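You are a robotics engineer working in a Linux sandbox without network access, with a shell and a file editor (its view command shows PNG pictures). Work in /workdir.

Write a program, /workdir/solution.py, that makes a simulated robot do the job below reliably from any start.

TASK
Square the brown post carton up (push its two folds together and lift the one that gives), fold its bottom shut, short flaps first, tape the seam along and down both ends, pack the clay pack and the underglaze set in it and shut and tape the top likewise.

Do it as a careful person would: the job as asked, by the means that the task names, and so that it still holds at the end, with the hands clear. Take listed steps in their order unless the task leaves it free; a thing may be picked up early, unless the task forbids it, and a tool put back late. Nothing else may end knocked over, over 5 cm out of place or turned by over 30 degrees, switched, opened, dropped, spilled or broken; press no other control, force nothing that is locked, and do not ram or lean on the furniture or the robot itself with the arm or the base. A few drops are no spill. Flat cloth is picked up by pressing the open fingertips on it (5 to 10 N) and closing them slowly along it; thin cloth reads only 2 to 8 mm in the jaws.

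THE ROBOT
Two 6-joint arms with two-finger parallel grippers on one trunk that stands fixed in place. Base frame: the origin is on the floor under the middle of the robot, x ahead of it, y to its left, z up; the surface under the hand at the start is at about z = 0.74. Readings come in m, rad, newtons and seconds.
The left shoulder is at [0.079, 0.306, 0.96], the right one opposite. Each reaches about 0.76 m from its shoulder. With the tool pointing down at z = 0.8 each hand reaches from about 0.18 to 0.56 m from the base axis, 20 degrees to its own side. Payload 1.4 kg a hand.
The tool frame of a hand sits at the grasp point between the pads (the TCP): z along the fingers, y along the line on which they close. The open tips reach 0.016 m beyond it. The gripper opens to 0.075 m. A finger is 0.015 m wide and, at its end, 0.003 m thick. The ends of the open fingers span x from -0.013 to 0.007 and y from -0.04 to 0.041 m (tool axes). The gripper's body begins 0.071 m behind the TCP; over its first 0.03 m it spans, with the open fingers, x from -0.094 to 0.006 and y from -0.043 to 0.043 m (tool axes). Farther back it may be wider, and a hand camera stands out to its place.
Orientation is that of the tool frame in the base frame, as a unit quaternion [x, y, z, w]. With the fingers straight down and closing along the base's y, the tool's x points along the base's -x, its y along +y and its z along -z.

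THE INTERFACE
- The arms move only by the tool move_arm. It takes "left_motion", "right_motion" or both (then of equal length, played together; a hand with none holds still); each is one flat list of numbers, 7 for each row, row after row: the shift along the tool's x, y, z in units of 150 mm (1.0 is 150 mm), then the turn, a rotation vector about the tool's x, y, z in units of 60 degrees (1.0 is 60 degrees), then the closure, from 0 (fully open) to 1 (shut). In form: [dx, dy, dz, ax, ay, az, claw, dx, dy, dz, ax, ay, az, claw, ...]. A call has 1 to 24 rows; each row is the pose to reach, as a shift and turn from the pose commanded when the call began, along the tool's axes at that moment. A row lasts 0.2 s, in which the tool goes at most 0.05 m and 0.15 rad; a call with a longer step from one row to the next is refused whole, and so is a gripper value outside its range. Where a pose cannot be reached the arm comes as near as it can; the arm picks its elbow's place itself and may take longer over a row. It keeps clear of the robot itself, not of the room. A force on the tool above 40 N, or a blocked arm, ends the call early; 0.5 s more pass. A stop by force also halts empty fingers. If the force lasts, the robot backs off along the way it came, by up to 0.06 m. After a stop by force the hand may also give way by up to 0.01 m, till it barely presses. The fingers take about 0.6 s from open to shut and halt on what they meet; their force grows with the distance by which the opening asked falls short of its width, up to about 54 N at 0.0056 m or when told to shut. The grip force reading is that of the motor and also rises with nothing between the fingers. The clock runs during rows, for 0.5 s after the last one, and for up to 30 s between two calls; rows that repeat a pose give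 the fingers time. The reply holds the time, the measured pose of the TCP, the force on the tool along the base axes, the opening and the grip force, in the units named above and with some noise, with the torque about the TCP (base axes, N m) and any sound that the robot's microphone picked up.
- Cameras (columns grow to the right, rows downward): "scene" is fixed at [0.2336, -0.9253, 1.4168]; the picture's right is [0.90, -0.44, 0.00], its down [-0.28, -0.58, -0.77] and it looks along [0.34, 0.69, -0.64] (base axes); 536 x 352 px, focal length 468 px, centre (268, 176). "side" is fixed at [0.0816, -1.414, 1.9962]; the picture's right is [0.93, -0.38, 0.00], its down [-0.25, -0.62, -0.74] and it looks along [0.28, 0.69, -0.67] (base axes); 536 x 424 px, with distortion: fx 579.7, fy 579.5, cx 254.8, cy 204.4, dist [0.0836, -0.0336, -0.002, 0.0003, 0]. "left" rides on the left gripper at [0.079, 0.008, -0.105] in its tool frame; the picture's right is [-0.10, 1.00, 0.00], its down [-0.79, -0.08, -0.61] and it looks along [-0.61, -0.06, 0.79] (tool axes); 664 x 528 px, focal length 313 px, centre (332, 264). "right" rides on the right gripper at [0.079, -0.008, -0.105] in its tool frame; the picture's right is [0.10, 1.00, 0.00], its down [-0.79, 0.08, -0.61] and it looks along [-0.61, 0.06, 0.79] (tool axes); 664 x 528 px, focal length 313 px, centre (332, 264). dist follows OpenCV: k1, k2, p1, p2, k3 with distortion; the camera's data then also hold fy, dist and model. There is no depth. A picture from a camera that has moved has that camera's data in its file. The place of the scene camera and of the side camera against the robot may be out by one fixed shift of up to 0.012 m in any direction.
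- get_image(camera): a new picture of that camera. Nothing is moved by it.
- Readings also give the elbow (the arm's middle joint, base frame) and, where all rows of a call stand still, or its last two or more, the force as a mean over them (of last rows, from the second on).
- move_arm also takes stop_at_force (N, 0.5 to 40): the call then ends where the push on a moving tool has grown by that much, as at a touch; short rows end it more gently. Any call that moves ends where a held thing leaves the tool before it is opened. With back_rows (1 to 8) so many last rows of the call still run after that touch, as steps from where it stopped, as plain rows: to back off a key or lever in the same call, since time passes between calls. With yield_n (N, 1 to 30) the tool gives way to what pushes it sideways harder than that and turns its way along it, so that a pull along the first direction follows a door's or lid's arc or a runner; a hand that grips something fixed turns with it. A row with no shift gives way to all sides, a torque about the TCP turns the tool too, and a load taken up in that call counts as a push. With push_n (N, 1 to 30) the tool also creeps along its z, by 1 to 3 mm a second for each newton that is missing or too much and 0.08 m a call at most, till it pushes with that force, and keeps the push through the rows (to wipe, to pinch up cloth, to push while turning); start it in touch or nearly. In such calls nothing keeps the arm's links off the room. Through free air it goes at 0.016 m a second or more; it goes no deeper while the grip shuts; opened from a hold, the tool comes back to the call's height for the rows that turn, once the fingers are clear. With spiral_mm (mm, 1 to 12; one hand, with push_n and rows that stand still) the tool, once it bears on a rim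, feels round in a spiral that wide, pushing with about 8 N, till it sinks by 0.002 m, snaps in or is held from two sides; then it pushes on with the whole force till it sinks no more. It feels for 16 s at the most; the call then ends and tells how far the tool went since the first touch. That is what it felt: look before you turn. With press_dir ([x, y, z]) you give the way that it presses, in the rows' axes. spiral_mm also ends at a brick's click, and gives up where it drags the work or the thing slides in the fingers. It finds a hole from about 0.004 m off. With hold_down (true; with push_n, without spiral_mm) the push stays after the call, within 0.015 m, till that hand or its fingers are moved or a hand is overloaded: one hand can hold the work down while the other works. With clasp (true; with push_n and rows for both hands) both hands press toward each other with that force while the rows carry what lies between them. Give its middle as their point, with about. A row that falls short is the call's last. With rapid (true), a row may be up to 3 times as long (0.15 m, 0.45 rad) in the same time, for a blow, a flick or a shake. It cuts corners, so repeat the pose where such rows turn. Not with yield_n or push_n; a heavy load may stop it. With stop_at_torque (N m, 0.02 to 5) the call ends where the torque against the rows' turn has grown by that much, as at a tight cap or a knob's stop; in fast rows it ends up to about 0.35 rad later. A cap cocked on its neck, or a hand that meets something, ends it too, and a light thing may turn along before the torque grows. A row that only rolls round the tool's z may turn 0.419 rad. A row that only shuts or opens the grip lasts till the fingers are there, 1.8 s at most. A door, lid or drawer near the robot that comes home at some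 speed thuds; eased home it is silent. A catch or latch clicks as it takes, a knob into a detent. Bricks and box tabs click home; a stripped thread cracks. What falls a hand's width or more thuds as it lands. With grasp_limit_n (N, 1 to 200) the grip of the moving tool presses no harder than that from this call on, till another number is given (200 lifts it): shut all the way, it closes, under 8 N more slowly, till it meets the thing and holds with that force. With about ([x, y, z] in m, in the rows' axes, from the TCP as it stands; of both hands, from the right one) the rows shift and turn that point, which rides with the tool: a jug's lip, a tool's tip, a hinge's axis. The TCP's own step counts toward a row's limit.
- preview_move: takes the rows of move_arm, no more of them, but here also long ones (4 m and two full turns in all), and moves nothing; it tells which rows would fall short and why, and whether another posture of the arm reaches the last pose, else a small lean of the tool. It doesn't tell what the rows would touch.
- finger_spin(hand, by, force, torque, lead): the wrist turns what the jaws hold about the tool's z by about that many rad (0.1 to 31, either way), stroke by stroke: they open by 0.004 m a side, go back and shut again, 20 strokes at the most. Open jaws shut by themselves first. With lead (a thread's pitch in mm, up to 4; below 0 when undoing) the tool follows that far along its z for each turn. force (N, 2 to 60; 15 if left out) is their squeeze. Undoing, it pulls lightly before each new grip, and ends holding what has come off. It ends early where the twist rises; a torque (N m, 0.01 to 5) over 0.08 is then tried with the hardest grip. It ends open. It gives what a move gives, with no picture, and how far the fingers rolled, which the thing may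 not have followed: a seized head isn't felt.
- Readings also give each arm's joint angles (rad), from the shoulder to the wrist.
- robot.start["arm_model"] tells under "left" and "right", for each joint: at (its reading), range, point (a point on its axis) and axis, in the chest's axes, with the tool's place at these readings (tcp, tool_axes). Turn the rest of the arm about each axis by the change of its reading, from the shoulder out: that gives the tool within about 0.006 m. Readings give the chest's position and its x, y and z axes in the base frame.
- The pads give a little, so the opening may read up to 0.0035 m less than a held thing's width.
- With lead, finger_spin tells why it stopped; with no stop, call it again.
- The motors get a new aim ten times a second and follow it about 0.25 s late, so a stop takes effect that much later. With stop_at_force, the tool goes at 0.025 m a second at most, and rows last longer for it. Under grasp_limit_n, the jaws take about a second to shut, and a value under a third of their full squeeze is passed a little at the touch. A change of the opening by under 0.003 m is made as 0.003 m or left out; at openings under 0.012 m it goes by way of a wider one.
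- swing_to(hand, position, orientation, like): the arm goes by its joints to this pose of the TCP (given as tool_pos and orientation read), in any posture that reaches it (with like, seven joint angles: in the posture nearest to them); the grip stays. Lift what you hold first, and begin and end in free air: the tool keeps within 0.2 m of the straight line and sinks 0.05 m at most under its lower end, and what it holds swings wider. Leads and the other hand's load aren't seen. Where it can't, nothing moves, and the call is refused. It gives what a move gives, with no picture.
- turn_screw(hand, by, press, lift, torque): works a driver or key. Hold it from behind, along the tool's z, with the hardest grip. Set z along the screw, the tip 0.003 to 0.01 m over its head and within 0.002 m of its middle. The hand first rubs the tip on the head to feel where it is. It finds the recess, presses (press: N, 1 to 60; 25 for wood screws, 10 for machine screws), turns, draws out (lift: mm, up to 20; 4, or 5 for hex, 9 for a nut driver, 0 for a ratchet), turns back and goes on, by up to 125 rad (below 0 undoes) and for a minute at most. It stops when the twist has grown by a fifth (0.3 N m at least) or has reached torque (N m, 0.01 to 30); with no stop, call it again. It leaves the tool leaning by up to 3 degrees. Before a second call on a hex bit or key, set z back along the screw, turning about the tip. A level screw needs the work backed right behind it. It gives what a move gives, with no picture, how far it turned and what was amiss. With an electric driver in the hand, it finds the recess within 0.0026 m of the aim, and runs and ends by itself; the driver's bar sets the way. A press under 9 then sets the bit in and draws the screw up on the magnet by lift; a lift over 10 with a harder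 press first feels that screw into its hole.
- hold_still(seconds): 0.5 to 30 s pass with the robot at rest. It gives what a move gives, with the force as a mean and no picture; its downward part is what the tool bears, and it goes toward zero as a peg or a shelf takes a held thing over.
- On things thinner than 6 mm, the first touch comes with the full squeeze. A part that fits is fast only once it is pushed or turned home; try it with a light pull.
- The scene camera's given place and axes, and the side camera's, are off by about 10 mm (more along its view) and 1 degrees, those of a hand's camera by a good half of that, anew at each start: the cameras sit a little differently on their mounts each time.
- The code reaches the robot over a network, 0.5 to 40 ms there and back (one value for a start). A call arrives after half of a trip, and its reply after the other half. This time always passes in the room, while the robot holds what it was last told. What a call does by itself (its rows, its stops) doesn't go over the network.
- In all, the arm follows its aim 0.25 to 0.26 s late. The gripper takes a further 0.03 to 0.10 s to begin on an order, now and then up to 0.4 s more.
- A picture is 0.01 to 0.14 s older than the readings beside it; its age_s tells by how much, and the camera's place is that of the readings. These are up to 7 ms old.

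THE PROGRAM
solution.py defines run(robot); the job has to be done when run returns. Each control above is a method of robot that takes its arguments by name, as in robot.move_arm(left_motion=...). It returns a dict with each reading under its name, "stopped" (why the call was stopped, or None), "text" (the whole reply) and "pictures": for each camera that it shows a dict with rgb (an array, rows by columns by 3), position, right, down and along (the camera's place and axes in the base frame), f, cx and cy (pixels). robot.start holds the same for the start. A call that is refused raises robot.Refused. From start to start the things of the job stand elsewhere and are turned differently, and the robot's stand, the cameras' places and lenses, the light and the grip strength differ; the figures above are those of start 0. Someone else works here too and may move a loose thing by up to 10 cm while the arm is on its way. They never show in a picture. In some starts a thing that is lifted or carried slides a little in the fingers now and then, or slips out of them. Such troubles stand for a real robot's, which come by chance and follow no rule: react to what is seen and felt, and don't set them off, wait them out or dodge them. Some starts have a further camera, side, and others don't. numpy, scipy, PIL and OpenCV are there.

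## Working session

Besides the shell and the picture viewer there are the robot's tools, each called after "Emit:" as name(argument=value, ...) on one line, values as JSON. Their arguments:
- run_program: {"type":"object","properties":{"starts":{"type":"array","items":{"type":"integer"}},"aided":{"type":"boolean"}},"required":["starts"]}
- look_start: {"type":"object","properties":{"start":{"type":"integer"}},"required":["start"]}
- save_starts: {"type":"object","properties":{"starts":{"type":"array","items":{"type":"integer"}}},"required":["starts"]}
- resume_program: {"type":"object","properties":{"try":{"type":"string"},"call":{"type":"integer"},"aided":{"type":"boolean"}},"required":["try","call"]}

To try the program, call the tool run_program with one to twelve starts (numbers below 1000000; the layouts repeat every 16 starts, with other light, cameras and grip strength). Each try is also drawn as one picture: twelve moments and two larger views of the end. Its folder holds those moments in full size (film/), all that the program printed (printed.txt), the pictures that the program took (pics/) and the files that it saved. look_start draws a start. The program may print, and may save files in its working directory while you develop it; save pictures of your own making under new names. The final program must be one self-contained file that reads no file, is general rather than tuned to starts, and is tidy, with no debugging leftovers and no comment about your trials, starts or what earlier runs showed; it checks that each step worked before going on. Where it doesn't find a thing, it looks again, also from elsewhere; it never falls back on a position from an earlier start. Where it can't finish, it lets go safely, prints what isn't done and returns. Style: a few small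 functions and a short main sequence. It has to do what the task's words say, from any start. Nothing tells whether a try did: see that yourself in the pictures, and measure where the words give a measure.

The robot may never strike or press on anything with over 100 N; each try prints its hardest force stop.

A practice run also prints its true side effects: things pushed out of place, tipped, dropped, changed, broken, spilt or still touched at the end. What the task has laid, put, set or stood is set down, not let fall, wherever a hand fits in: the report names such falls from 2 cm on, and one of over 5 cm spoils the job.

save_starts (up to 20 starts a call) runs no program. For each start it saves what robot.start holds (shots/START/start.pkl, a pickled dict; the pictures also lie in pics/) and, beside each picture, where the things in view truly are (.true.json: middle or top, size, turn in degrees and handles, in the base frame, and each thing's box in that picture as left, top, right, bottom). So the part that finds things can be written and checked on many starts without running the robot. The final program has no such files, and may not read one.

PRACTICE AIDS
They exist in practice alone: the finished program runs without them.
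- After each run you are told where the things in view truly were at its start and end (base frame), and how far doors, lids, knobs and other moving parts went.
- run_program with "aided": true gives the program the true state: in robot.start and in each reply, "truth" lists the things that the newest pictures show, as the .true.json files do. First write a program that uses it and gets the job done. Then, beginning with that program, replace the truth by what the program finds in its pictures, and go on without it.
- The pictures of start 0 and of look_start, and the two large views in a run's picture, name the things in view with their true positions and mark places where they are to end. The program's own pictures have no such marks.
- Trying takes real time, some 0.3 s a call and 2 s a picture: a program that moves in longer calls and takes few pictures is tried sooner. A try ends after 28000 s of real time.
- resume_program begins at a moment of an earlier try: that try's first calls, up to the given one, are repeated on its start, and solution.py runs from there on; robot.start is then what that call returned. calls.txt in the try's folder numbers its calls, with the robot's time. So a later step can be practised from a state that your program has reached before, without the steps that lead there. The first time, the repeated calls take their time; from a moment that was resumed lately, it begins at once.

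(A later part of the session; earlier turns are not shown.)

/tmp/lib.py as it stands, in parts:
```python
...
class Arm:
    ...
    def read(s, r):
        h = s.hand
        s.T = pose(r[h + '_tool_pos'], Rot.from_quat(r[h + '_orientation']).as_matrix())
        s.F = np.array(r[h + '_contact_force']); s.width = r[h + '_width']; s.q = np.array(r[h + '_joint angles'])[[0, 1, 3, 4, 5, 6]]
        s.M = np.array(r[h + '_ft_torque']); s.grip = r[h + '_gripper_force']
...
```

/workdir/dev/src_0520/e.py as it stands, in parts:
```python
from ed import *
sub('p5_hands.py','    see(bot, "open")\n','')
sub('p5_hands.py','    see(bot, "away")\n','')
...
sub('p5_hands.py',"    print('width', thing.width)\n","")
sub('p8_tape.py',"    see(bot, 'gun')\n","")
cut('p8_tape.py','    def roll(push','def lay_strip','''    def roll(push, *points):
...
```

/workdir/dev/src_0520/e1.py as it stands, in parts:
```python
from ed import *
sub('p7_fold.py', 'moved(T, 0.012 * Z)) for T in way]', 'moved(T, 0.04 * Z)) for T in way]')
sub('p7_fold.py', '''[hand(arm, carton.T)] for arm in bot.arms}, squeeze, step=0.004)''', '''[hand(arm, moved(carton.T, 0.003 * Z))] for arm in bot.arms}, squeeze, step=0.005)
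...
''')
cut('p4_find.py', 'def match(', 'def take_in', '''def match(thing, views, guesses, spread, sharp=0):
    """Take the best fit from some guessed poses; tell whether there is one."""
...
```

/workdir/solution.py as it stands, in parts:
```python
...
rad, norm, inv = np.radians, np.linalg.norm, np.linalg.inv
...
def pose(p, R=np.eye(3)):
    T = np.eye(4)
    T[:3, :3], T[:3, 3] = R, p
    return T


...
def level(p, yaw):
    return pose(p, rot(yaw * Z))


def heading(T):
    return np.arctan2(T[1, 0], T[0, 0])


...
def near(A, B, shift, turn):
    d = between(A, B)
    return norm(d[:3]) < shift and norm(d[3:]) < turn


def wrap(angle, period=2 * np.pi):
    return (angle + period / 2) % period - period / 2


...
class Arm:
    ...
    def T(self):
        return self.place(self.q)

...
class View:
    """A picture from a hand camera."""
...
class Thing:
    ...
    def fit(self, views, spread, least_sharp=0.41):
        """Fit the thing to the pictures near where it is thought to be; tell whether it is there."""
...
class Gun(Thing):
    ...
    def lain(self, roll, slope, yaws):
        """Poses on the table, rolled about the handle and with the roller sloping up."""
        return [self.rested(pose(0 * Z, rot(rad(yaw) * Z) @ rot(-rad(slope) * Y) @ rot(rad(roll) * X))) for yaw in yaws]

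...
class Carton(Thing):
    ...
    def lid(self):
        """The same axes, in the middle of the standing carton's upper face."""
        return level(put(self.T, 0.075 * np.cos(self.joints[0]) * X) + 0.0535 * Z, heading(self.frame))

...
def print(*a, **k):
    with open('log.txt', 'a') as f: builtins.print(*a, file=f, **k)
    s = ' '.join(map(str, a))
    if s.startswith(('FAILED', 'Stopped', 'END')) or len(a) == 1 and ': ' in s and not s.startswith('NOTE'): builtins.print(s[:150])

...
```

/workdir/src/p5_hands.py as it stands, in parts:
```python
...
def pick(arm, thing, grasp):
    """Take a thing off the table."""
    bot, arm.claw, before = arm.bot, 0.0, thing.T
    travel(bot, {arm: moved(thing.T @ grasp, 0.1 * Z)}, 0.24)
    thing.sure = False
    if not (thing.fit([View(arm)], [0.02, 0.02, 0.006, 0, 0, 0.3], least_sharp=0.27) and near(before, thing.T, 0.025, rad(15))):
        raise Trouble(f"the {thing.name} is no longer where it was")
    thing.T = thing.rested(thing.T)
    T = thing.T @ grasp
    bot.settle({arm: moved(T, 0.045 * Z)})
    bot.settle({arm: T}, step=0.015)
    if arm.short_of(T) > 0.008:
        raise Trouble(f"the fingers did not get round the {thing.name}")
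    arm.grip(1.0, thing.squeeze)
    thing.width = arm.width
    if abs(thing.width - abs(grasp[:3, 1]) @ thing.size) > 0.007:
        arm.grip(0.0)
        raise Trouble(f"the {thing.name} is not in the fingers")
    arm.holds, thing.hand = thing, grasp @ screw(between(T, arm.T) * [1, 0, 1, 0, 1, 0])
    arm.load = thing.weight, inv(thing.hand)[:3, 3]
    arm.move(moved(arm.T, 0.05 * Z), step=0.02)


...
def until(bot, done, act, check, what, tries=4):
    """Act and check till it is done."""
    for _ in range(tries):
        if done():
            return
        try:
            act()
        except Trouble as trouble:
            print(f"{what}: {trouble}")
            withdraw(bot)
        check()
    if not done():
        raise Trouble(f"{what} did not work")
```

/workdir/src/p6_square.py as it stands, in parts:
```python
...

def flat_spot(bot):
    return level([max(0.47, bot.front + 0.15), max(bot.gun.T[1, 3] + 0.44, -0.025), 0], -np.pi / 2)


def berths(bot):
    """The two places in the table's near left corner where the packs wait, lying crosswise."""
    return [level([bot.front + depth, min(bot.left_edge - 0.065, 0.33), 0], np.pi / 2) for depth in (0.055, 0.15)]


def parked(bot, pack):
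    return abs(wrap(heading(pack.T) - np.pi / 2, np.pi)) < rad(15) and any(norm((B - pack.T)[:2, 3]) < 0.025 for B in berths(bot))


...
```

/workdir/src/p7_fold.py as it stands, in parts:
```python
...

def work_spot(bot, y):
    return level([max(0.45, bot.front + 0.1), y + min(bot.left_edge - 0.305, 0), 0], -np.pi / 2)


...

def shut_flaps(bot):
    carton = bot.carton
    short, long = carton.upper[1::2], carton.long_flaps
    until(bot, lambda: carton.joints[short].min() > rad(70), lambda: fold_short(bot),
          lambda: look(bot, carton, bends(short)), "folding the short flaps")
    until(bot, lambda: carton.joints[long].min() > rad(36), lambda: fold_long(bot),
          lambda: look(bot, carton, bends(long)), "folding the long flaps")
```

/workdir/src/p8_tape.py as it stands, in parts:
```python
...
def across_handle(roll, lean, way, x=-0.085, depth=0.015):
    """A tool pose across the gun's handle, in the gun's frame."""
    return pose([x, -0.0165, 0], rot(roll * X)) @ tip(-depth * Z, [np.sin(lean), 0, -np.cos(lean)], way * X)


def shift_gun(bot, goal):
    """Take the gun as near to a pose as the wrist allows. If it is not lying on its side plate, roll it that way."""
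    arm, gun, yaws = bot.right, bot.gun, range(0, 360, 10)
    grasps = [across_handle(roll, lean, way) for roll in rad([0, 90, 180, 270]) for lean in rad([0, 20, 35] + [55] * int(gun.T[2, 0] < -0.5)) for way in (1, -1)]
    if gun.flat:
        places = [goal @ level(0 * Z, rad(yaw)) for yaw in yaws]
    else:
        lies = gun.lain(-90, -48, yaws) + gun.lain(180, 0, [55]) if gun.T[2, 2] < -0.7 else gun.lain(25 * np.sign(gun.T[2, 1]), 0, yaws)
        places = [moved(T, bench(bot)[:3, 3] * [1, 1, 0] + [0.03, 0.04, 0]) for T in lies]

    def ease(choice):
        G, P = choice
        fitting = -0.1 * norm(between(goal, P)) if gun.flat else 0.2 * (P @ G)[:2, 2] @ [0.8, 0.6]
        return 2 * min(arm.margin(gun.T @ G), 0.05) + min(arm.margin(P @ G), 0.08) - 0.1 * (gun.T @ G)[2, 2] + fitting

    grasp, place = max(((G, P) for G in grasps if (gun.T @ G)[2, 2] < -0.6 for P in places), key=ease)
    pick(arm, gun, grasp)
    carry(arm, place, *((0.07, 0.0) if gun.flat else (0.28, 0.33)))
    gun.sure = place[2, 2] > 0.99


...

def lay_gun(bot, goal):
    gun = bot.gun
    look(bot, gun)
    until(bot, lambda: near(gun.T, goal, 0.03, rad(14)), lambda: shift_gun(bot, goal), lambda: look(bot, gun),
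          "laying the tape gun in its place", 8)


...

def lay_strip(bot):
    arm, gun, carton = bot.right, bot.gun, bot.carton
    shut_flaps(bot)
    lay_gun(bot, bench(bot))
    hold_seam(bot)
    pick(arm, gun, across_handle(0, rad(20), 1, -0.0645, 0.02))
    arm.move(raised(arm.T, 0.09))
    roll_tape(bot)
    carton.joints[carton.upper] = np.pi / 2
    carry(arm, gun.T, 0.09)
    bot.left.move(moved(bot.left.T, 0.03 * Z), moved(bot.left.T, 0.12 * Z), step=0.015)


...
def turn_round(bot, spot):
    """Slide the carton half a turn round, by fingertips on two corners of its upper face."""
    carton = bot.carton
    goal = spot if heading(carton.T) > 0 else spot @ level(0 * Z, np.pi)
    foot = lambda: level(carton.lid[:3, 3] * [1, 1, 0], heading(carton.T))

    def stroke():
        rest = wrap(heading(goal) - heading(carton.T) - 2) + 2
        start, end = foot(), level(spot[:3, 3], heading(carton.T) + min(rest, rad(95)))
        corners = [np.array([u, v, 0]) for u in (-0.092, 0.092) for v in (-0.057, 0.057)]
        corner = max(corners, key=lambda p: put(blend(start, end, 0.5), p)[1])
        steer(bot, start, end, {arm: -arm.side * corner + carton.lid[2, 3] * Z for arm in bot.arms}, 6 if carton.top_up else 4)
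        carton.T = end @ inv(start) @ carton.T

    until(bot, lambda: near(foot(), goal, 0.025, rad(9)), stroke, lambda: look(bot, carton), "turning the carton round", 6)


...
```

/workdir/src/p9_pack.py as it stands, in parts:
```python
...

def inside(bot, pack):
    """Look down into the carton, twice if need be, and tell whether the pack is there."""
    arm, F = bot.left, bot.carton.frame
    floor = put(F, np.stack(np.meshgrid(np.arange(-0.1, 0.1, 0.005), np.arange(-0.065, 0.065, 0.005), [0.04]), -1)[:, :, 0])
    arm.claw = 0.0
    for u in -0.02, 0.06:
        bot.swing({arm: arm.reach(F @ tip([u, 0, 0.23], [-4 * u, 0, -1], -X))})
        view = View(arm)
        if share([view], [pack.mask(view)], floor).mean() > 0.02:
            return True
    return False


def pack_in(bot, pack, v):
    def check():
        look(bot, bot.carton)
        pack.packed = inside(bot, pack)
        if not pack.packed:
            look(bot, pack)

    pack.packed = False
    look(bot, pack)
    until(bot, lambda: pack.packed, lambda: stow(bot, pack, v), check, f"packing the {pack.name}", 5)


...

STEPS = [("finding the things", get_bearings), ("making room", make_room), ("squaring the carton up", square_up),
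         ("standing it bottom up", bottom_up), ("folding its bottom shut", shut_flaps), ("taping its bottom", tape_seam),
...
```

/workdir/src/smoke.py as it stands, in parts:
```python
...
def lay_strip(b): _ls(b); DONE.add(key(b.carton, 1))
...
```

```bash
cd /workdir/src; python3 - <<'E'
def rep(f, old, new):
    s=open(f).read(); assert old in s, (f, old); open(f,'w').write(s.replace(old,new))
rep('p5_hands.py','''    if not (thing.fit([View(arm)], [0.02, 0.02, 0.006, 0, 0, 0.3], least_sharp=0.27) and near(before, thing.T, 0.025, rad(15))):
''','''    seen = thing.fit([View(arm)], [0.02, 0.02, 0.006, 0, 0, 0.3], least_sharp=0.27)
    if not seen or not near(before, thing.T, 0.025, rad(15)):
''')
rep('p4_find.py','''        except Trouble as trouble:
            print(f"looking round''','''        except (Trouble, ValueError) as trouble:
            print(f"looking round''')
rep('p9_pack.py','''        except Trouble as trouble:
            print(f"Stopped''','''        except (Trouble, ValueError) as trouble:
            print(f"Stopped''')
rep('p8_tape.py','''    grasps = [across_handle(roll, lean, way) for roll in rad([0, 90, 180, 270]) for lean in rad([0, 20, 35] + [55] * int(gun.T[2, 0] < -0.5)) for way in (1, -1)]
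''','''    leans = rad([0, 20, 35, 55] if gun.T[2, 0] < -0.5 else [0, 20, 35])
    grasps = [across_handle(roll, lean, way) for roll in rad([0, 90, 180, 270]) for lean in leans for way in (1, -1)]
''')
rep('p8_tape.py','''        lies = gun.lain(-90, -48, yaws) + gun.lain(180, 0, [55]) if gun.T[2, 2] < -0.7 else gun.lain(25 * np.sign(gun.T[2, 1]), 0, yaws)
''','''        lies = (gun.lain(-90, -48, yaws) + gun.lain(180, 0, [55]) if gun.T[2, 2] < -0.7
                else gun.lain(25 * np.sign(gun.T[2, 1]), 0, yaws))
''')
rep('p8_tape.py','''    foot = lambda: level(carton.lid[:3, 3] * [1, 1, 0], heading(carton.T))
''','''
    def foot():
        return level(carton.lid[:3, 3] * [1, 1, 0], heading(carton.T))
''')
rep('p6_square.py','''    return abs(wrap(heading(pack.T) - np.pi / 2, np.pi)) < rad(15) and any(norm((B - pack.T)[:2, 3]) < 0.025 for B in berths(bot))
''','''    crosswise = abs(wrap(heading(pack.T) - np.pi / 2, np.pi)) < rad(15)
    return crosswise and any(norm((berth - pack.T)[:2, 3]) < 0.025 for berth in berths(bot))
''')
rep('p9_pack.py','''STEPS = [''','''# ---------------------------------------------------------------- the job

STEPS = [''')
rep('p9_pack.py','''def inside(bot, pack):''','''def inside(bot, pack):''')
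rep('p9_pack.py','''def pack_in(bot, pack, v):
''','''def pack_in(bot, pack, v):
    """Stow a pack till it is seen in the carton."""
''')
rep('p8_tape.py','''def lay_strip(bot):
''','''def lay_strip(bot):
    """Hold the flaps down with the left hand, roll one strip on with the right, and lay the gun down again."""
''')
rep('p8_tape.py','''def lay_gun(bot, goal):
''','''def lay_gun(bot, goal):
    """Find the gun, however it lies, and get it to lie on its side plate at a pose."""
''')
rep('p7_fold.py','''def shut_flaps(bot):
''','''def shut_flaps(bot):
    """Fold the flaps that point up, the short ones first."""
''')
rep('p7_fold.py','''def work_spot(bot, y):
''','''def work_spot(bot, y):
    """A place before the robot where both hands reach the standing carton."""
''')
rep('p6_square.py','''def flat_spot(bot):
''','''def flat_spot(bot):
    """A place where both hands reach the flat carton's folds."""
''')
E
python3 mk.py xa.py; LAY=5 timeout 300 python3 smoke.py | tail -1; python3 mk.py; cd ..; wc -l solution.py; awk 'length>130' solution.py | wc -l; grep -n -i "start\b.*[0-9][0-9]\|trial\|debug\|open(\|pickle\|truth" solution.py | cut -c1-140; python3 -m pyflakes solution.py 2>&1 | head; cp solution.py dev/final_1045.py
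```

```text
smoke ok 952
1514 solution.py
0
168:        """How far the pose is from the end of a joint, in truth or by the readings; below zero it is out of reach."""
500:    t = -start[:, 2] / (way[..., 2] + 1e-12)
596:            trial = np.clip(x + size * spread * rng.normal(size=len(x)) * (rng.random(len(x)) < 0.5), -2.5 * spread, 2.5 * spread)
597:            if (better := score(trial)) > best:
598:                x, best = trial, better
610:        return start + x * spread, marks.weights @ (abs(misses(x)) < 1.5) / (marks.in_view.sum() + 20)
1166:    start, upright = carton.frame @ pose(-0.043 * Y), pose(0 * Z, (inv(carton.frame) @ carton.T)[:3, :3])
1232:        hinge = blend(carton.lid, F, min(1, 2 * part)) @ pose([0, 0.0755, 0.002]) @ tilt(-start - part * (rad(78) - start))
1411:        start, end = foot(), level(spot[:3, 3], heading(carton.T) + min(rest, rad(95)))
python3.13: No module named pyflakes
```

Emit:
run_program(starts=[67,64,74,76,77,78,79,65,68,70,71])

```text
start 67: the program ran to its end; ended at 1611 s after 1366 calls; force stops 0; side effects: none; picture: runs/103_start67/film.png
truly, at the start (base frame, m): brown post carton middle [0.525, -0.16, 0.742], turned -90.0 degrees; clay pack middle [0.399, 0.032, 0.757], turned 96.0 degrees; brown post carton inside top [0.48, -0.16, 0.818], turned -90.0 degrees; underglaze set middle [0.585, 0.172, 0.758], turned 21.0 degrees; brown post carton back bottom flap middle [0.436, -0.31, 0.751], turned to 0.0 degrees (shut 90.0, open 0.0); brown post carton front bottom flap middle [0.436, -0.16, 0.742], turned to 0.0 degrees (shut 90.0, open 0.0); brown post carton left bottom flap middle [0.44, -0.125, 0.748], turned to 0.0 degrees (shut 90.0, open 0.0); brown post carton back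 wall middle [0.525, -0.31, 0.751], turned to 178.0 degrees (shut 90.0, open 0.0); brown post carton left wall middle [0.525, -0.125, 0.748], turned to 2.0 degrees (shut 90.0, open 0.0); brown post carton right wall middle [0.525, -0.345, 0.744], turned to 2.0 degrees (shut 90.0, open 0.0); brown post carton back top flap middle [0.614, -0.31, 0.751], turned to 0.0 degrees (shut 90.0, open 0.0); brown post carton front top flap middle [0.614, -0.16, 0.742], turned to 0.0 degrees (shut 90.0, open 0.0); brown post carton left top flap middle [0.61, -0.125, 0.748], turned to 0.0 degrees (shut 90.0, open 0.0)
truly, at the end (base frame, m): brown post carton middle [0.533, -0.027, 0.792], turned -98.0 degrees; clay pack middle [0.496, -0.008, 0.763], turned -98.0 degrees; brown post carton inside top [0.457, -0.016, 0.748], turned -98.0 degrees; underglaze set middle [0.43, 0.003, 0.765], turned 82.0 degrees; brown post carton right top flap middle [0.446, -0.089, 0.839], turned to 90.0 degrees (shut 90.0, open 0.0); brown post carton back top flap middle [0.418, -0.012, 0.843], turned to 90.3 degrees (shut 90.0, open 0.0); brown post carton right wall middle [0.441, -0.127, 0.792], turned to 89.5 degrees (shut 90.0, open 0.0); brown post carton left top flap middle [0.468, 0.056, 0.839], turned to 90.0 degrees (shut 90.0, open 0.0); brown post carton front top flap middle [0.495, -0.021, 0.843], turned to 90.3 degrees (shut 90.0, open 0.0); brown post carton back wall middle [0.381, -0.006, 0.792], turned to 90.5 degrees (shut 90.0, open 0.0); brown post carton left wall middle [0.473, 0.094, 0.792], turned to 89.5 degrees (shut 90.0, open 0.0); brown post carton back bottom flap middle [0.418, -0.012, 0.742], turned to 90.0 degrees (shut 90.0, open 0.0); brown post carton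 left bottom flap middle [0.468, 0.056, 0.745], turned to 89.7 degrees (shut 90.0, open 0.0); brown post carton front bottom flap middle [0.495, -0.021, 0.742], turned to 90.0 degrees (shut 90.0, open 0.0)
truly, parts that move: brown post carton back bottom flap turns from 90 (shut) to 0 (open) degrees: 0 at the start, -10.9 to 90.3 on the way, 90 at the end; brown post carton front bottom flap turns from 90 (shut) to 0 (open) degrees: 0 at the start, -0.1 to 90.3 on the way, 90 at the end; brown post carton left bottom flap turns from 90 (shut) to 0 (open) degrees: 0 at the start, 0 to 143.3 on the way, 89.7 at the end; brown post carton back wall turns from 90 (shut) to 0 (open) degrees: 178 at the start, 46.5 to 178 on the way, 90.5 at the end; brown post carton left wall turns from 90 (shut) to 0 (open) degrees: 2 at the start, 2 to 133.5 on the way, 89.5 at the end; brown post carton right wall turns from 90 (shut) to 0 (open) degrees: 2 at the start, 2 to 133.5 on the way, 89.5 at the end; brown post carton back top flap turns from 90 (shut) to 0 (open) degrees: 0 at the start, -9.5 to 90.3 on the way, 90.3 at the end; brown post carton front top flap turns from 90 (shut) to 0 (open) degrees: 0 at the start, -2.7 to 90.3 on the way, 90.3 at the end
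taping: the tape tore too early
The carton is packed, shut and taped.

start 64: the program ran to its end; ended at 1320 s after 785 calls; force stops 0; side effects: none; picture: runs/103_start64/film.png
truly, at the start (base frame, m): brown post carton middle [0.484, -0.213, 0.742], turned -57.0 degrees; clay pack middle [0.518, 0.013, 0.757], turned 63.0 degrees; brown post carton inside top [0.446, -0.237, 0.818], turned -57.0 degrees; underglaze set middle [0.677, -0.013, 0.758], turned 25.0 degrees; brown post carton left bottom flap middle [0.394, -0.23, 0.748], turned to 0.0 degrees (shut 90.0, open 0.0); brown post carton front bottom flap middle [0.409, -0.261, 0.742], turned to 0.0 degrees (shut 90.0, open 0.0); brown post carton left wall middle [0.465, -0.183, 0.748], turned to 2.0 degrees (shut 90.0, open 0.0); brown post carton back bottom flap middle [0.491, -0.387, 0.751], turned to 0.0 degrees (shut 90.0, open 0.0); brown post carton right bottom flap middle [0.514, -0.414, 0.744], turned to -0.0 degrees (shut 90.0, open 0.0); brown post carton back wall middle [0.566, -0.339, 0.751], turned to 178.0 degrees (shut 90.0, open 0.0); brown post carton left top flap middle [0.536, -0.137, 0.748], turned to 0.0 degrees (shut 90.0, open 0.0); brown post carton right wall middle [0.585, -0.368, 0.744], turned to 2.0 degrees (shut 90.0, open 0.0); brown post carton front top flap middle [0.558, -0.164, 0.742], turned to 0.0 degrees (shut 90.0, open 0.0); brown post carton back top flap middle [0.64, -0.29, 0.751], turned to 0.0 degrees (shut 90.0, open 0.0); red tape gun middle [0.53, -0.615, 0.769], turned 9.0 degrees
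truly, at the end (base frame, m): brown post carton middle [0.528, -0.064, 0.792], turned -98.0 degrees; clay pack middle [0.49, -0.046, 0.764], turned 83.0 degrees; brown post carton inside top [0.452, -0.053, 0.748], turned -98.0 degrees; underglaze set middle [0.424, -0.038, 0.765], turned 83.0 degrees; brown post carton right top flap middle [0.441, -0.127, 0.839], turned to 90.0 degrees (shut 90.0, open 0.0); brown post carton back top flap middle [0.413, -0.049, 0.843], turned to 90.3 degrees (shut 90.0, open 0.0); brown post carton front top flap middle [0.49, -0.059, 0.843], turned to 90.3 degrees (shut 90.0, open 0.0); brown post carton right wall middle [0.436, -0.165, 0.792], turned to 89.4 degrees (shut 90.0, open 0.0); brown post carton back wall middle [0.376, -0.044, 0.792], turned to 90.6 degrees (shut 90.0, open 0.0); brown post carton left top flap middle [0.462, 0.019, 0.839], turned to 90.0 degrees (shut 90.0, open 0.0); brown post carton left wall middle [0.467, 0.057, 0.792], turned to 89.4 degrees (shut 90.0, open 0.0); brown post carton right bottom flap middle [0.441, -0.127, 0.745], turned to 89.7 degrees (shut 90.0, open 0.0); brown post carton back bottom flap middle [0.413, -0.049, 0.742], turned to 90.0 degrees (shut 90.0, open 0.0); brown post carton front bottom flap middle [0.49, -0.059, 0.742], turned to 90.0 degrees (shut 90.0, open 0.0); brown post carton left bottom flap middle [0.462, 0.019, 0.745], turned to 89.7 degrees (shut 90.0, open 0.0)
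truly, parts that move: brown post carton left bottom flap turns from 90 (shut) to 0 (open) degrees: 0 at the start, -0.1 to 138.9 on the way, 89.7 at the end; brown post carton front bottom flap turns from 90 (shut) to 0 (open) degrees: 0 at the start, -0.1 to 90.3 on the way, 90 at the end; brown post carton left wall turns from 90 (shut) to 0 (open) degrees: 2 at the start, 2 to 135 on the way, 89.4 at the end; brown post carton back bottom flap turns from 90 (shut) to 0 (open) degrees: 0 at the start, -9.3 to 90.3 on the way, 90 at the end; brown post carton right bottom flap turns from 90 (shut) to 0 (open) degrees: -0 at the start, -0 to 145.2 on the way, 89.7 at the end; brown post carton back wall turns from 90 (shut) to 0 (open) degrees: 178 at the start, 45 to 178 on the way, 90.6 at the end; brown post carton left top flap turns from 90 (shut) to 0 (open) degrees: 0 at the start, 0 to 136.4 on the way, 90 at the end; brown post carton right wall turns from 90 (shut) to 0 (open) degrees: 2 at the start, 2 to 135 on the way, 89.4 at the end
packing the clay pack: stopped in row 4 (left hand): the held thing left the tool; the commanded pose is now the measured one
The carton is packed, shut and taped.

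start 74: the program ran to its end; ended at 1186 s after 734 calls; force stops 0; side effects: none; picture: runs/103_start74/film.png
truly, at the start (base frame, m): brown post carton middle [0.43, -0.066, 0.742], turned -70.0 degrees; clay pack middle [0.43, 0.115, 0.757], turned 165.0 degrees; brown post carton inside top [0.389, -0.081, 0.818], turned -70.0 degrees; underglaze set middle [0.553, 0.243, 0.758], turned 86.0 degrees; brown post carton front bottom flap middle [0.347, -0.096, 0.742], turned to 0.0 degrees (shut 90.0, open 0.0); brown post carton back bottom flap middle [0.398, -0.237, 0.751], turned to 0.0 degrees (shut 90.0, open 0.0); brown post carton left bottom flap middle [0.339, -0.062, 0.748], turned to 0.0 degrees (shut 90.0, open 0.0); brown post carton back wall middle [0.482, -0.207, 0.751], turned to 178.0 degrees (shut 90.0, open 0.0); brown post carton left wall middle [0.418, -0.033, 0.748], turned to 2.0 degrees (shut 90.0, open 0.0); brown post carton front top flap middle [0.514, -0.036, 0.742], turned to 0.0 degrees (shut 90.0, open 0.0); brown post carton back top flap middle [0.565, -0.176, 0.751], turned to 0.0 degrees (shut 90.0, open 0.0); brown post carton left top flap middle [0.498, -0.004, 0.748], turned to 0.0 degrees (shut 90.0, open 0.0); red tape gun middle [0.498, -0.466, 0.769], turned 10.0 degrees
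truly, at the end (base frame, m): brown post carton middle [0.53, -0.023, 0.792], turned -96.0 degrees; clay pack middle [0.494, -0.002, 0.763], turned -96.0 degrees; brown post carton inside top [0.454, -0.014, 0.748], turned -96.0 degrees; underglaze set middle [0.426, 0.003, 0.765], turned -97.0 degrees; brown post carton right top flap middle [0.445, -0.088, 0.839], turned to 90.0 degrees (shut 90.0, open 0.0); brown post carton left top flap middle [0.462, 0.059, 0.839], turned to 90.0 degrees (shut 90.0, open 0.0); brown post carton back top flap middle [0.415, -0.011, 0.843], turned to 90.3 degrees (shut 90.0, open 0.0); brown post carton right wall middle [0.441, -0.126, 0.792], turned to 89.6 degrees (shut 90.0, open 0.0); brown post carton left wall middle [0.466, 0.097, 0.792], turned to 89.6 degrees (shut 90.0, open 0.0); brown post carton front top flap middle [0.492, -0.018, 0.843], turned to 90.3 degrees (shut 90.0, open 0.0); brown post carton back wall middle [0.377, -0.006, 0.792], turned to 90.4 degrees (shut 90.0, open 0.0); brown post carton left bottom flap middle [0.462, 0.059, 0.745], turned to 89.7 degrees (shut 90.0, open 0.0); brown post carton back bottom flap middle [0.415, -0.011, 0.742], turned to 90.0 degrees (shut 90.0, open 0.0); brown post carton front bottom flap middle [0.492, -0.018, 0.742], turned to 90.0 degrees (shut 90.0, open 0.0)
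truly, parts that move: brown post carton front bottom flap turns from 90 (shut) to 0 (open) degrees: 0 at the start, -0.1 to 90.3 on the way, 90 at the end; brown post carton back bottom flap turns from 90 (shut) to 0 (open) degrees: 0 at the start, -9.8 to 90.3 on the way, 90 at the end; brown post carton left bottom flap turns from 90 (shut) to 0 (open) degrees: 0 at the start, -0.5 to 140.7 on the way, 89.7 at the end; brown post carton back wall turns from 90 (shut) to 0 (open) degrees: 178 at the start, 45.4 to 178 on the way, 90.4 at the end; brown post carton left wall turns from 90 (shut) to 0 (open) degrees: 2 at the start, 2 to 134.6 on the way, 89.6 at the end; brown post carton front top flap turns from 90 (shut) to 0 (open) degrees: 0 at the start, -2.2 to 90.3 on the way, 90.3 at the end; brown post carton back top flap turns from 90 (shut) to 0 (open) degrees: 0 at the start, -10.1 to 90.3 on the way, 90.3 at the end; brown post carton left top flap turns from 90 (shut) to 0 (open) degrees: 0 at the start, 0 to 136.3 on the way, 90 at the end
The carton is packed, shut and taped.

start 76: the program ran to its end; ended at 1140 s after 699 calls; force stops 0; side effects: none; picture: runs/103_start76/film.png
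truly, at the start (base frame, m): brown post carton middle [0.533, -0.058, 0.742], turned -105.0 degrees; clay pack middle [0.56, 0.15, 0.757], turned -116.0 degrees; brown post carton inside top [0.49, -0.046, 0.818], turned -105.0 degrees; underglaze set middle [0.531, 0.261, 0.758], turned -173.0 degrees; red tape gun middle [0.496, -0.396, 0.769], turned 7.0 degrees; brown post carton right bottom flap middle [0.404, -0.215, 0.744], turned to -0.0 degrees (shut 90.0, open 0.0); brown post carton back bottom flap middle [0.409, -0.18, 0.751], turned to 0.0 degrees (shut 90.0, open 0.0); brown post carton right wall middle [0.486, -0.237, 0.744], turned to 2.0 degrees (shut 90.0, open 0.0); brown post carton back wall middle [0.495, -0.202, 0.751], turned to 178.0 degrees (shut 90.0, open 0.0)
truly, at the end (base frame, m): brown post carton middle [0.523, -0.026, 0.792], turned -98.0 degrees; clay pack middle [0.485, -0.007, 0.763], turned 82.0 degrees; brown post carton inside top [0.447, -0.015, 0.748], turned -98.0 degrees; underglaze set middle [0.418, -0.002, 0.765], turned -99.0 degrees; brown post carton right top flap middle [0.437, -0.088, 0.839], turned to 90.0 degrees (shut 90.0, open 0.0); brown post carton back top flap middle [0.409, -0.01, 0.843], turned to 90.3 degrees (shut 90.0, open 0.0); brown post carton left top flap middle [0.457, 0.058, 0.839], turned to 90.0 degrees (shut 90.0, open 0.0); brown post carton right wall middle [0.432, -0.126, 0.792], turned to 90.0 degrees (shut 90.0, open 0.0); brown post carton front top flap middle [0.485, -0.021, 0.843], turned to 90.3 degrees (shut 90.0, open 0.0); brown post carton left wall middle [0.462, 0.095, 0.792], turned to 90.0 degrees (shut 90.0, open 0.0); brown post carton back wall middle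 [0.371, -0.005, 0.792], turned to 90.0 degrees (shut 90.0, open 0.0); brown post carton left bottom flap middle [0.457, 0.058, 0.745], turned to 89.7 degrees (shut 90.0, open 0.0); brown post carton back bottom flap middle [0.409, -0.01, 0.742], turned to 90.0 degrees (shut 90.0, open 0.0); brown post carton front bottom flap middle [0.485, -0.021, 0.742], turned to 90.0 degrees (shut 90.0, open 0.0); red tape gun middle [0.494, -0.395, 0.769], turned 8.0 degrees
truly, parts that move: brown post carton right bottom flap turns from 90 (shut) to 0 (open) degrees: -0 at the start, -0 to 144.7 on the way, 89.7 at the end; brown post carton back bottom flap turns from 90 (shut) to 0 (open) degrees: 0 at the start, -10.6 to 90.3 on the way, 90 at the end; brown post carton right wall turns from 90 (shut) to 0 (open) degrees: 2 at the start, 2 to 133.3 on the way, 90 at the end; brown post carton back wall turns from 90 (shut) to 0 (open) degrees: 178 at the start, 46.7 to 178 on the way, 90 at the end; brown post carton front bottom flap turns from 90 (shut) to 0 (open) degrees: 0 at the start, -1.8 to 90.3 on the way, 90 at the end; brown post carton left bottom flap turns from 90 (shut) to 0 (open) degrees: 0 at the start, 0 to 143.8 on the way, 89.7 at the end; brown post carton left wall turns from 90 (shut) to 0 (open) degrees: 2 at the start, 2 to 133.3 on the way, 90 at the end; brown post carton back top flap turns from 90 (shut) to 0 (open) degrees: 0 at the start, -10.2 to 90.3 on the way, 90.3 at the end
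The carton is packed, shut and taped.

start 77: the program ran to its end; ended at 1243 s after 763 calls; force stops 0; side effects: none; picture: runs/103_start77/film.png
truly, at the start (base frame, m): brown post carton middle [0.395, -0.012, 0.742], turned -85.0 degrees; clay pack middle [0.42, 0.187, 0.757], turned 137.0 degrees; brown post carton inside top [0.351, -0.016, 0.818], turned -85.0 degrees; underglaze set middle [0.554, 0.132, 0.758], turned -10.0 degrees; red tape gun middle [0.503, -0.527, 0.769], turned 24.0 degrees; brown post carton right bottom flap middle [0.328, -0.204, 0.744], turned to -0.0 degrees (shut 90.0, open 0.0); brown post carton back bottom flap middle [0.32, -0.169, 0.751], turned to 0.0 degrees (shut 90.0, open 0.0); brown post carton right wall middle [0.412, -0.196, 0.744], turned to 2.0 degrees (shut 90.0, open 0.0); brown post carton back wall middle [0.409, -0.161, 0.751], turned to 178.0 degrees (shut 90.0, open 0.0); brown post carton back top flap middle [0.497, -0.153, 0.751], turned to 0.0 degrees (shut 90.0, open 0.0)
truly, at the end (base frame, m): brown post carton middle [0.53, -0.024, 0.792], turned -97.0 degrees; clay pack middle [0.492, -0.007, 0.763], turned -96.0 degrees; brown post carton inside top [0.453, -0.016, 0.748], turned -97.0 degrees; underglaze set middle [0.426, 0.003, 0.765], turned 83.0 degrees; brown post carton right top flap middle [0.445, -0.089, 0.839], turned to 90.0 degrees (shut 90.0, open 0.0); brown post carton left top flap middle [0.462, 0.057, 0.839], turned to 90.0 degrees (shut 90.0, open 0.0); brown post carton back top flap middle [0.415, -0.012, 0.843], turned to 90.3 degrees (shut 90.0, open 0.0); brown post carton right wall middle [0.44, -0.127, 0.792], turned to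 89.6 degrees (shut 90.0, open 0.0); brown post carton front top flap middle [0.492, -0.02, 0.843], turned to 90.3 degrees (shut 90.0, open 0.0); brown post carton left wall middle [0.466, 0.095, 0.792], turned to 89.6 degrees (shut 90.0, open 0.0); brown post carton back wall middle [0.377, -0.008, 0.792], turned to 90.4 degrees (shut 90.0, open 0.0); brown post carton right bottom flap middle [0.445, -0.089, 0.745], turned to 89.7 degrees (shut 90.0, open 0.0); brown post carton left bottom flap middle [0.462, 0.057, 0.745], turned to 89.7 degrees (shut 90.0, open 0.0); brown post carton back bottom flap middle [0.415, -0.012, 0.742], turned to 90.0 degrees (shut 90.0, open 0.0); brown post carton front bottom flap middle [0.492, -0.02, 0.742], turned to 90.0 degrees (shut 90.0, open 0.0)
truly, parts that move: brown post carton right bottom flap turns from 90 (shut) to 0 (open) degrees: -0 at the start, -0 to 143.2 on the way, 89.7 at the end; brown post carton back bottom flap turns from 90 (shut) to 0 (open) degrees: 0 at the start, -10.2 to 90.3 on the way, 90 at the end; brown post carton right wall turns from 90 (shut) to 0 (open) degrees: 2 at the start, 2 to 133 on the way, 89.6 at the end; brown post carton back wall turns from 90 (shut) to 0 (open) degrees: 178 at the start, 47 to 178 on the way, 90.4 at the end; brown post carton back top flap turns from 90 (shut) to 0 (open) degrees: 0 at the start, -10.7 to 90.3 on the way, 90.3 at the end; brown post carton left bottom flap turns from 90 (shut) to 0 (open) degrees: 0 at the start, -0.2 to 144 on the way, 89.7 at the end; brown post carton front bottom flap turns from 90 (shut) to 0 (open) degrees: 0 at the start, -0.4 to 90.3 on the way, 90 at the end; brown post carton left wall turns from 90 (shut) to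 0 (open) degrees: 2 at the start, 2 to 133 on the way, 89.6 at the end
The carton is packed, shut and taped.

start 78: the program ran to its end; ended at 1230 s after 745 calls; force stops 0; side effects: none; picture: runs/103_start78/film.png
truly, at the start (base frame, m): brown post carton middle [0.525, -0.16, 0.742], turned -90.0 degrees; clay pack middle [0.425, 0.108, 0.757], turned -178.0 degrees; brown post carton inside top [0.48, -0.16, 0.818], turned -90.0 degrees; underglaze set middle [0.613, 0.065, 0.758], turned -118.0 degrees; brown post carton front bottom flap middle [0.436, -0.16, 0.742], turned to 0.0 degrees (shut 90.0, open 0.0); brown post carton back bottom flap middle [0.436, -0.31, 0.751], turned to 0.0 degrees (shut 90.0, open 0.0); brown post carton left bottom flap middle [0.44, -0.125, 0.748], turned to 0.0 degrees (shut 90.0, open 0.0); brown post carton right bottom flap middle [0.44, -0.345, 0.744], turned to -0.0 degrees (shut 90.0, open 0.0); brown post carton back wall middle [0.525, -0.31, 0.751], turned to 178.0 degrees (shut 90.0, open 0.0); brown post carton left wall middle [0.525, -0.125, 0.748], turned to 2.0 degrees (shut 90.0, open 0.0); brown post carton right wall middle [0.525, -0.345, 0.744], turned to 2.0 degrees (shut 90.0, open 0.0); brown post carton front top flap middle [0.614, -0.16, 0.742], turned to 0.0 degrees (shut 90.0, open 0.0); brown post carton back top flap middle [0.614, -0.31, 0.751], turned to 0.0 degrees (shut 90.0, open 0.0); brown post carton left top flap middle [0.61, -0.125, 0.748], turned to 0.0 degrees (shut 90.0, open 0.0); brown post carton right top flap middle [0.61, -0.345, 0.744], turned to -0.0 degrees (shut 90.0, open 0.0)
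truly, at the end (base frame, m): brown post carton middle [0.526, -0.024, 0.792], turned -98.0 degrees; underglaze set middle [0.424, 0.003, 0.765], turned -98.0 degrees; brown post carton right top flap middle [0.44, -0.087, 0.839], turned to 90.0 degrees (shut 90.0, open 0.0); brown post carton left top flap middle [0.46, 0.059, 0.839], turned to 90.0 degrees (shut 90.0, open 0.0); brown post carton back top flap middle [0.412, -0.009, 0.843], turned to 90.3 degrees (shut 90.0, open 0.0); brown post carton right wall middle [0.435, -0.125, 0.792], turned to 89.6 degrees (shut 90.0, open 0.0); brown post carton left wall middle [0.465, 0.097, 0.792], turned to 89.6 degrees (shut 90.0, open 0.0); brown post carton front top flap middle [0.489, -0.019, 0.843], turned to 90.3 degrees (shut 90.0, open 0.0); brown post carton back wall middle [0.374, -0.004, 0.792], turned to 90.4 degrees (shut 90.0, open 0.0); brown post carton right bottom flap middle [0.44, -0.087, 0.745], turned to 89.7 degrees (shut 90.0, open 0.0); brown post carton left bottom flap middle [0.46, 0.059, 0.745], turned to 89.7 degrees (shut 90.0, open 0.0); brown post carton back bottom flap middle [0.412, -0.009, 0.742], turned to 90.0 degrees (shut 90.0, open 0.0); brown post carton front bottom flap middle [0.489, -0.019, 0.742], turned to 90.0 degrees (shut 90.0, open 0.0)
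truly, parts that move: brown post carton front bottom flap turns from 90 (shut) to 0 (open) degrees: 0 at the start, -0.1 to 90.3 on the way, 90 at the end; brown post carton back bottom flap turns from 90 (shut) to 0 (open) degrees: 0 at the start, -10 to 90.3 on the way, 90 at the end; brown post carton left bottom flap turns from 90 (shut) to 0 (open) degrees: 0 at the start, 0 to 143.6 on the way, 89.7 at the end; brown post carton right bottom flap turns from 90 (shut) to 0 (open) degrees: -0 at the start, -0 to 145.5 on the way, 89.7 at the end; brown post carton back wall turns from 90 (shut) to 0 (open) degrees: 178 at the start, 46.4 to 178 on the way, 90.4 at the end; brown post carton left wall turns from 90 (shut) to 0 (open) degrees: 2 at the start, 2 to 133.6 on the way, 89.6 at the end; brown post carton right wall turns from 90 (shut) to 0 (open) degrees: 2 at the start, 2 to 133.6 on the way, 89.6 at the end; brown post carton front top flap turns from 90 (shut) to 0 (open) degrees: 0 at the start, -2.5 to 90.3 on the way, 90.3 at the end
The carton is packed, shut and taped.

start 79: the program ran to its end; ended at 1189 s after 713 calls; force stops 0; side effects: none; picture: runs/103_start79/film.png
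truly, at the start (base frame, m): brown post carton middle [0.506, -0.104, 0.742], turned -93.0 degrees; clay pack middle [0.538, 0.24, 0.757], turned 9.0 degrees; brown post carton inside top [0.462, -0.102, 0.818], turned -93.0 degrees; underglaze set middle [0.505, 0.097, 0.758], turned 74.0 degrees; red tape gun middle [0.553, -0.535, 0.769], turned 3.0 degrees; brown post carton right bottom flap middle [0.413, -0.285, 0.744], turned to -0.0 degrees (shut 90.0, open 0.0); brown post carton back bottom flap middle [0.411, -0.249, 0.751], turned to 0.0 degrees (shut 90.0, open 0.0); brown post carton right wall middle [0.498, -0.289, 0.744], turned to 2.0 degrees (shut 90.0, open 0.0); brown post carton back wall middle [0.5, -0.253, 0.751], turned to 178.0 degrees (shut 90.0, open 0.0); brown post carton back top flap middle [0.588, -0.257, 0.751], turned to 0.0 degrees (shut 90.0, open 0.0)
truly, at the end (base frame, m): brown post carton middle [0.527, -0.024, 0.792], turned -98.0 degrees; brown post carton inside top [0.451, -0.013, 0.748], turned -98.0 degrees; underglaze set middle [0.421, 0.001, 0.765], turned 81.0 degrees; brown post carton right top flap middle [0.44, -0.086, 0.839], turned to 90.0 degrees (shut 90.0, open 0.0); brown post carton back top flap middle [0.412, -0.008, 0.843], turned to 90.3 degrees (shut 90.0, open 0.0); brown post carton left top flap middle [0.461, 0.06, 0.839], turned to 90.0 degrees (shut 90.0, open 0.0); brown post carton right wall middle [0.435, -0.124, 0.792], turned to 90.0 degrees (shut 90.0, open 0.0); brown post carton front top flap middle [0.489, -0.019, 0.843], turned to 90.3 degrees (shut 90.0, open 0.0); brown post carton back wall middle [0.375, -0.002, 0.792], turned to 90.0 degrees (shut 90.0, open 0.0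); brown post carton left wall middle [0.466, 0.097, 0.792], turned to 90.0 degrees (shut 90.0, open 0.0); brown post carton right bottom flap middle [0.44, -0.086, 0.745], turned to 89.7 degrees (shut 90.0, open 0.0); brown post carton back bottom flap middle [0.412, -0.008, 0.742], turned to 90.0 degrees (shut 90.0, open 0.0); brown post carton left bottom flap middle [0.461, 0.06, 0.745], turned to 89.7 degrees (shut 90.0, open 0.0); brown post carton front bottom flap middle [0.489, -0.019, 0.742], turned to 90.0 degrees (shut 90.0, open 0.0)
truly, parts that move: brown post carton right bottom flap turns from 90 (shut) to 0 (open) degrees: -0 at the start, -0 to 145.1 on the way, 89.7 at the end; brown post carton back bottom flap turns from 90 (shut) to 0 (open) degrees: 0 at the start, -9.1 to 90.3 on the way, 90 at the end; brown post carton right wall turns from 90 (shut) to 0 (open) degrees: 2 at the start, 2 to 133.5 on the way, 90 at the end; brown post carton back wall turns from 90 (shut) to 0 (open) degrees: 178 at the start, 46.5 to 178 on the way, 90 at the end; brown post carton back top flap turns from 90 (shut) to 0 (open) degrees: 0 at the start, -9.2 to 90.3 on the way, 90.3 at the end; brown post carton front bottom flap turns from 90 (shut) to 0 (open) degrees: 0 at the start, -1.2 to 90.3 on the way, 90 at the end; brown post carton left bottom flap turns from 90 (shut) to 0 (open) degrees: 0 at the start, -0.1 to 143.6 on the way, 89.7 at the end; brown post carton left wall turns from 90 (shut) to 0 (open) degrees: 2 at the start, 2 to 133.5 on the way, 90 at the end
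The carton is packed, shut and taped.

start 65: the program ran to its end; ended at 1266 s after 777 calls; force stops 0; side effects: none; picture: runs/103_start65/film.png
truly, at the start (base frame, m): brown post carton middle [0.477, -0.072, 0.742], turned -81.0 degrees; clay pack middle [0.678, 0.081, 0.757], turned 160.0 degrees; brown post carton inside top [0.433, -0.078, 0.818], turned -81.0 degrees; underglaze set middle [0.514, 0.229, 0.758], turned -112.0 degrees; red tape gun middle [0.557, -0.564, 0.769], turned 15.0 degrees; brown post carton right bottom flap middle [0.42, -0.267, 0.744], turned to -0.0 degrees (shut 90.0, open 0.0); brown post carton back bottom flap middle [0.411, -0.233, 0.751], turned to 0.0 degrees (shut 90.0, open 0.0); brown post carton right wall middle [0.504, -0.255, 0.744], turned to 2.0 degrees (shut 90.0, open 0.0); brown post carton back wall middle [0.499, -0.22, 0.751], turned to 178.0 degrees (shut 90.0, open 0.0); brown post carton right top flap middle [0.588, -0.242, 0.744], turned to -0.0 degrees (shut 90.0, open 0.0)
truly, at the end (base frame, m): brown post carton middle [0.527, -0.025, 0.792], turned -98.0 degrees; clay pack middle [0.489, -0.006, 0.763], turned -98.0 degrees; brown post carton inside top [0.451, -0.014, 0.748], turned -98.0 degrees; underglaze set middle [0.424, 0.001, 0.765], turned -98.0 degrees; brown post carton right top flap middle [0.44, -0.088, 0.839], turned to 90.0 degrees (shut 90.0, open 0.0); brown post carton left top flap middle [0.461, 0.058, 0.839], turned to 90.0 degrees (shut 90.0, open 0.0); brown post carton back top flap middle [0.412, -0.01, 0.843], turned to 90.3 degrees (shut 90.0, open 0.0); brown post carton right wall middle [0.435, -0.125, 0.792], turned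 to 89.6 degrees (shut 90.0, open 0.0); brown post carton front top flap middle [0.489, -0.02, 0.843], turned to 90.3 degrees (shut 90.0, open 0.0); brown post carton left wall middle [0.466, 0.096, 0.792], turned to 89.6 degrees (shut 90.0, open 0.0); brown post carton back wall middle [0.374, -0.004, 0.792], turned to 90.4 degrees (shut 90.0, open 0.0); brown post carton right bottom flap middle [0.44, -0.088, 0.745], turned to 89.7 degrees (shut 90.0, open 0.0); brown post carton left bottom flap middle [0.461, 0.058, 0.745], turned to 89.7 degrees (shut 90.0, open 0.0); brown post carton back bottom flap middle [0.412, -0.01, 0.742], turned to 90.0 degrees (shut 90.0, open 0.0); brown post carton front bottom flap middle [0.489, -0.02, 0.742], turned to 90.0 degrees (shut 90.0, open 0.0)
truly, parts that move: brown post carton right bottom flap turns from 90 (shut) to 0 (open) degrees: -0 at the start, -0 to 145.2 on the way, 89.7 at the end; brown post carton back bottom flap turns from 90 (shut) to 0 (open) degrees: 0 at the start, -9.9 to 90.3 on the way, 90 at the end; brown post carton right wall turns from 90 (shut) to 0 (open) degrees: 2 at the start, 2 to 132.8 on the way, 89.6 at the end; brown post carton back wall turns from 90 (shut) to 0 (open) degrees: 178 at the start, 47.2 to 178 on the way, 90.4 at the end; brown post carton right top flap turns from 90 (shut) to 0 (open) degrees: -0 at the start, -0 to 144 on the way, 90 at the end; brown post carton front bottom flap turns from 90 (shut) to 0 (open) degrees: 0 at the start, -1.9 to 90.3 on the way, 90 at the end; brown post carton left bottom flap turns from 90 (shut) to 0 (open) degrees: 0 at the start, -0.1 to 143.9 on the way, 89.7 at the end; brown post carton left wall turns from 90 (shut) to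 0 (open) degrees: 2 at the start, 2 to 132.8 on the way, 89.6 at the end
moving the underglaze set aside: the underglaze set is not in the fingers
The carton is packed, shut and taped.

start 68: the program ran to its end; ended at 1142 s after 709 calls; force stops 0; side effects: none; picture: runs/103_start68/film.png
truly, at the start (base frame, m): brown post carton middle [0.503, -0.067, 0.742], turned -91.0 degrees; clay pack middle [0.441, 0.291, 0.757], turned -136.0 degrees; brown post carton inside top [0.459, -0.066, 0.818], turned -91.0 degrees; underglaze set middle [0.432, 0.163, 0.758], turned 16.0 degrees; red tape gun middle [0.511, -0.511, 0.769], turned 27.0 degrees; brown post carton right bottom flap middle [0.414, -0.25, 0.744], turned to -0.0 degrees (shut 90.0, open 0.0); brown post carton back bottom flap middle [0.411, -0.215, 0.751], turned to 0.0 degrees (shut 90.0, open 0.0); brown post carton right wall middle [0.499, -0.252, 0.744], turned to 2.0 degrees (shut 90.0, open 0.0); brown post carton back wall middle [0.5, -0.217, 0.751], turned to 178.0 degrees (shut 90.0, open 0.0); brown post carton back top flap middle [0.589, -0.219, 0.751], turned to 0.0 degrees (shut 90.0, open 0.0); fine brushes class drawer middle [0.434, -0.892, 0.789], slid to 0.0 (shut 0.0, open 0.176)
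truly, at the end (base frame, m): brown post carton middle [0.536, -0.027, 0.792], turned -100.0 degrees; clay pack middle [0.498, -0.008, 0.764], turned -99.0 degrees; brown post carton inside top [0.46, -0.014, 0.748], turned -100.0 degrees; underglaze set middle [0.433, 0.002, 0.765], turned 79.0 degrees; brown post carton right top flap middle [0.448, -0.086, 0.839], turned to 90.0 degrees (shut 90.0, open 0.0); brown post carton left top flap middle [0.472, 0.059, 0.839], turned to 90.0 degrees (shut 90.0, open 0.0); brown post carton right wall middle [0.441, -0.124, 0.792], turned to 90.0 degrees (shut 90.0, open 0.0); brown post carton back top flap middle [0.422, -0.007, 0.843], turned to 90.1 degrees (shut 90.0, open 0.0); brown post carton left wall middle [0.479, 0.097, 0.792], turned to 90.0 degrees (shut 90.0, open 0.0); brown post carton back wall middle [0.384, -0.001, 0.792], turned to 90.0 degrees (shut 90.0, open 0.0); red tape gun middle [0.455, -0.481, 0.769], turned 48.0 degrees; brown post carton front top flap middle [0.498, -0.02, 0.843], turned to 90.3 degrees (shut 90.0, open 0.0); brown post carton right bottom flap middle [0.448, -0.086, 0.745], turned to 89.7 degrees (shut 90.0, open 0.0)
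truly, parts that move: brown post carton right bottom flap turns from 90 (shut) to 0 (open) degrees: -0 at the start, -0 to 145.7 on the way, 89.7 at the end; brown post carton back bottom flap turns from 90 (shut) to 0 (open) degrees: 0 at the start, -9.4 to 90.3 on the way, 90 at the end; brown post carton right wall turns from 90 (shut) to 0 (open) degrees: 2 at the start, 2 to 133.6 on the way, 90 at the end; brown post carton back wall turns from 90 (shut) to 0 (open) degrees: 178 at the start, 46.4 to 178 on the way, 90 at the end; brown post carton back top flap turns from 90 (shut) to 0 (open) degrees: 0 at the start, -9.8 to 90.3 on the way, 90.1 at the end; fine brushes class drawer slides from 0 (shut) to 176 (open) mm: 0 at the start, 0 to 0 on the way, 0 at the end; brown post carton front bottom flap turns from 90 (shut) to 0 (open) degrees: 0 at the start, -2.2 to 90.3 on the way, 90 at the end; brown post carton left bottom flap turns from 90 (shut) to 0 (open) degrees: 0 at the start, -0.2 to 142.8 on the way, 89.7 at the end
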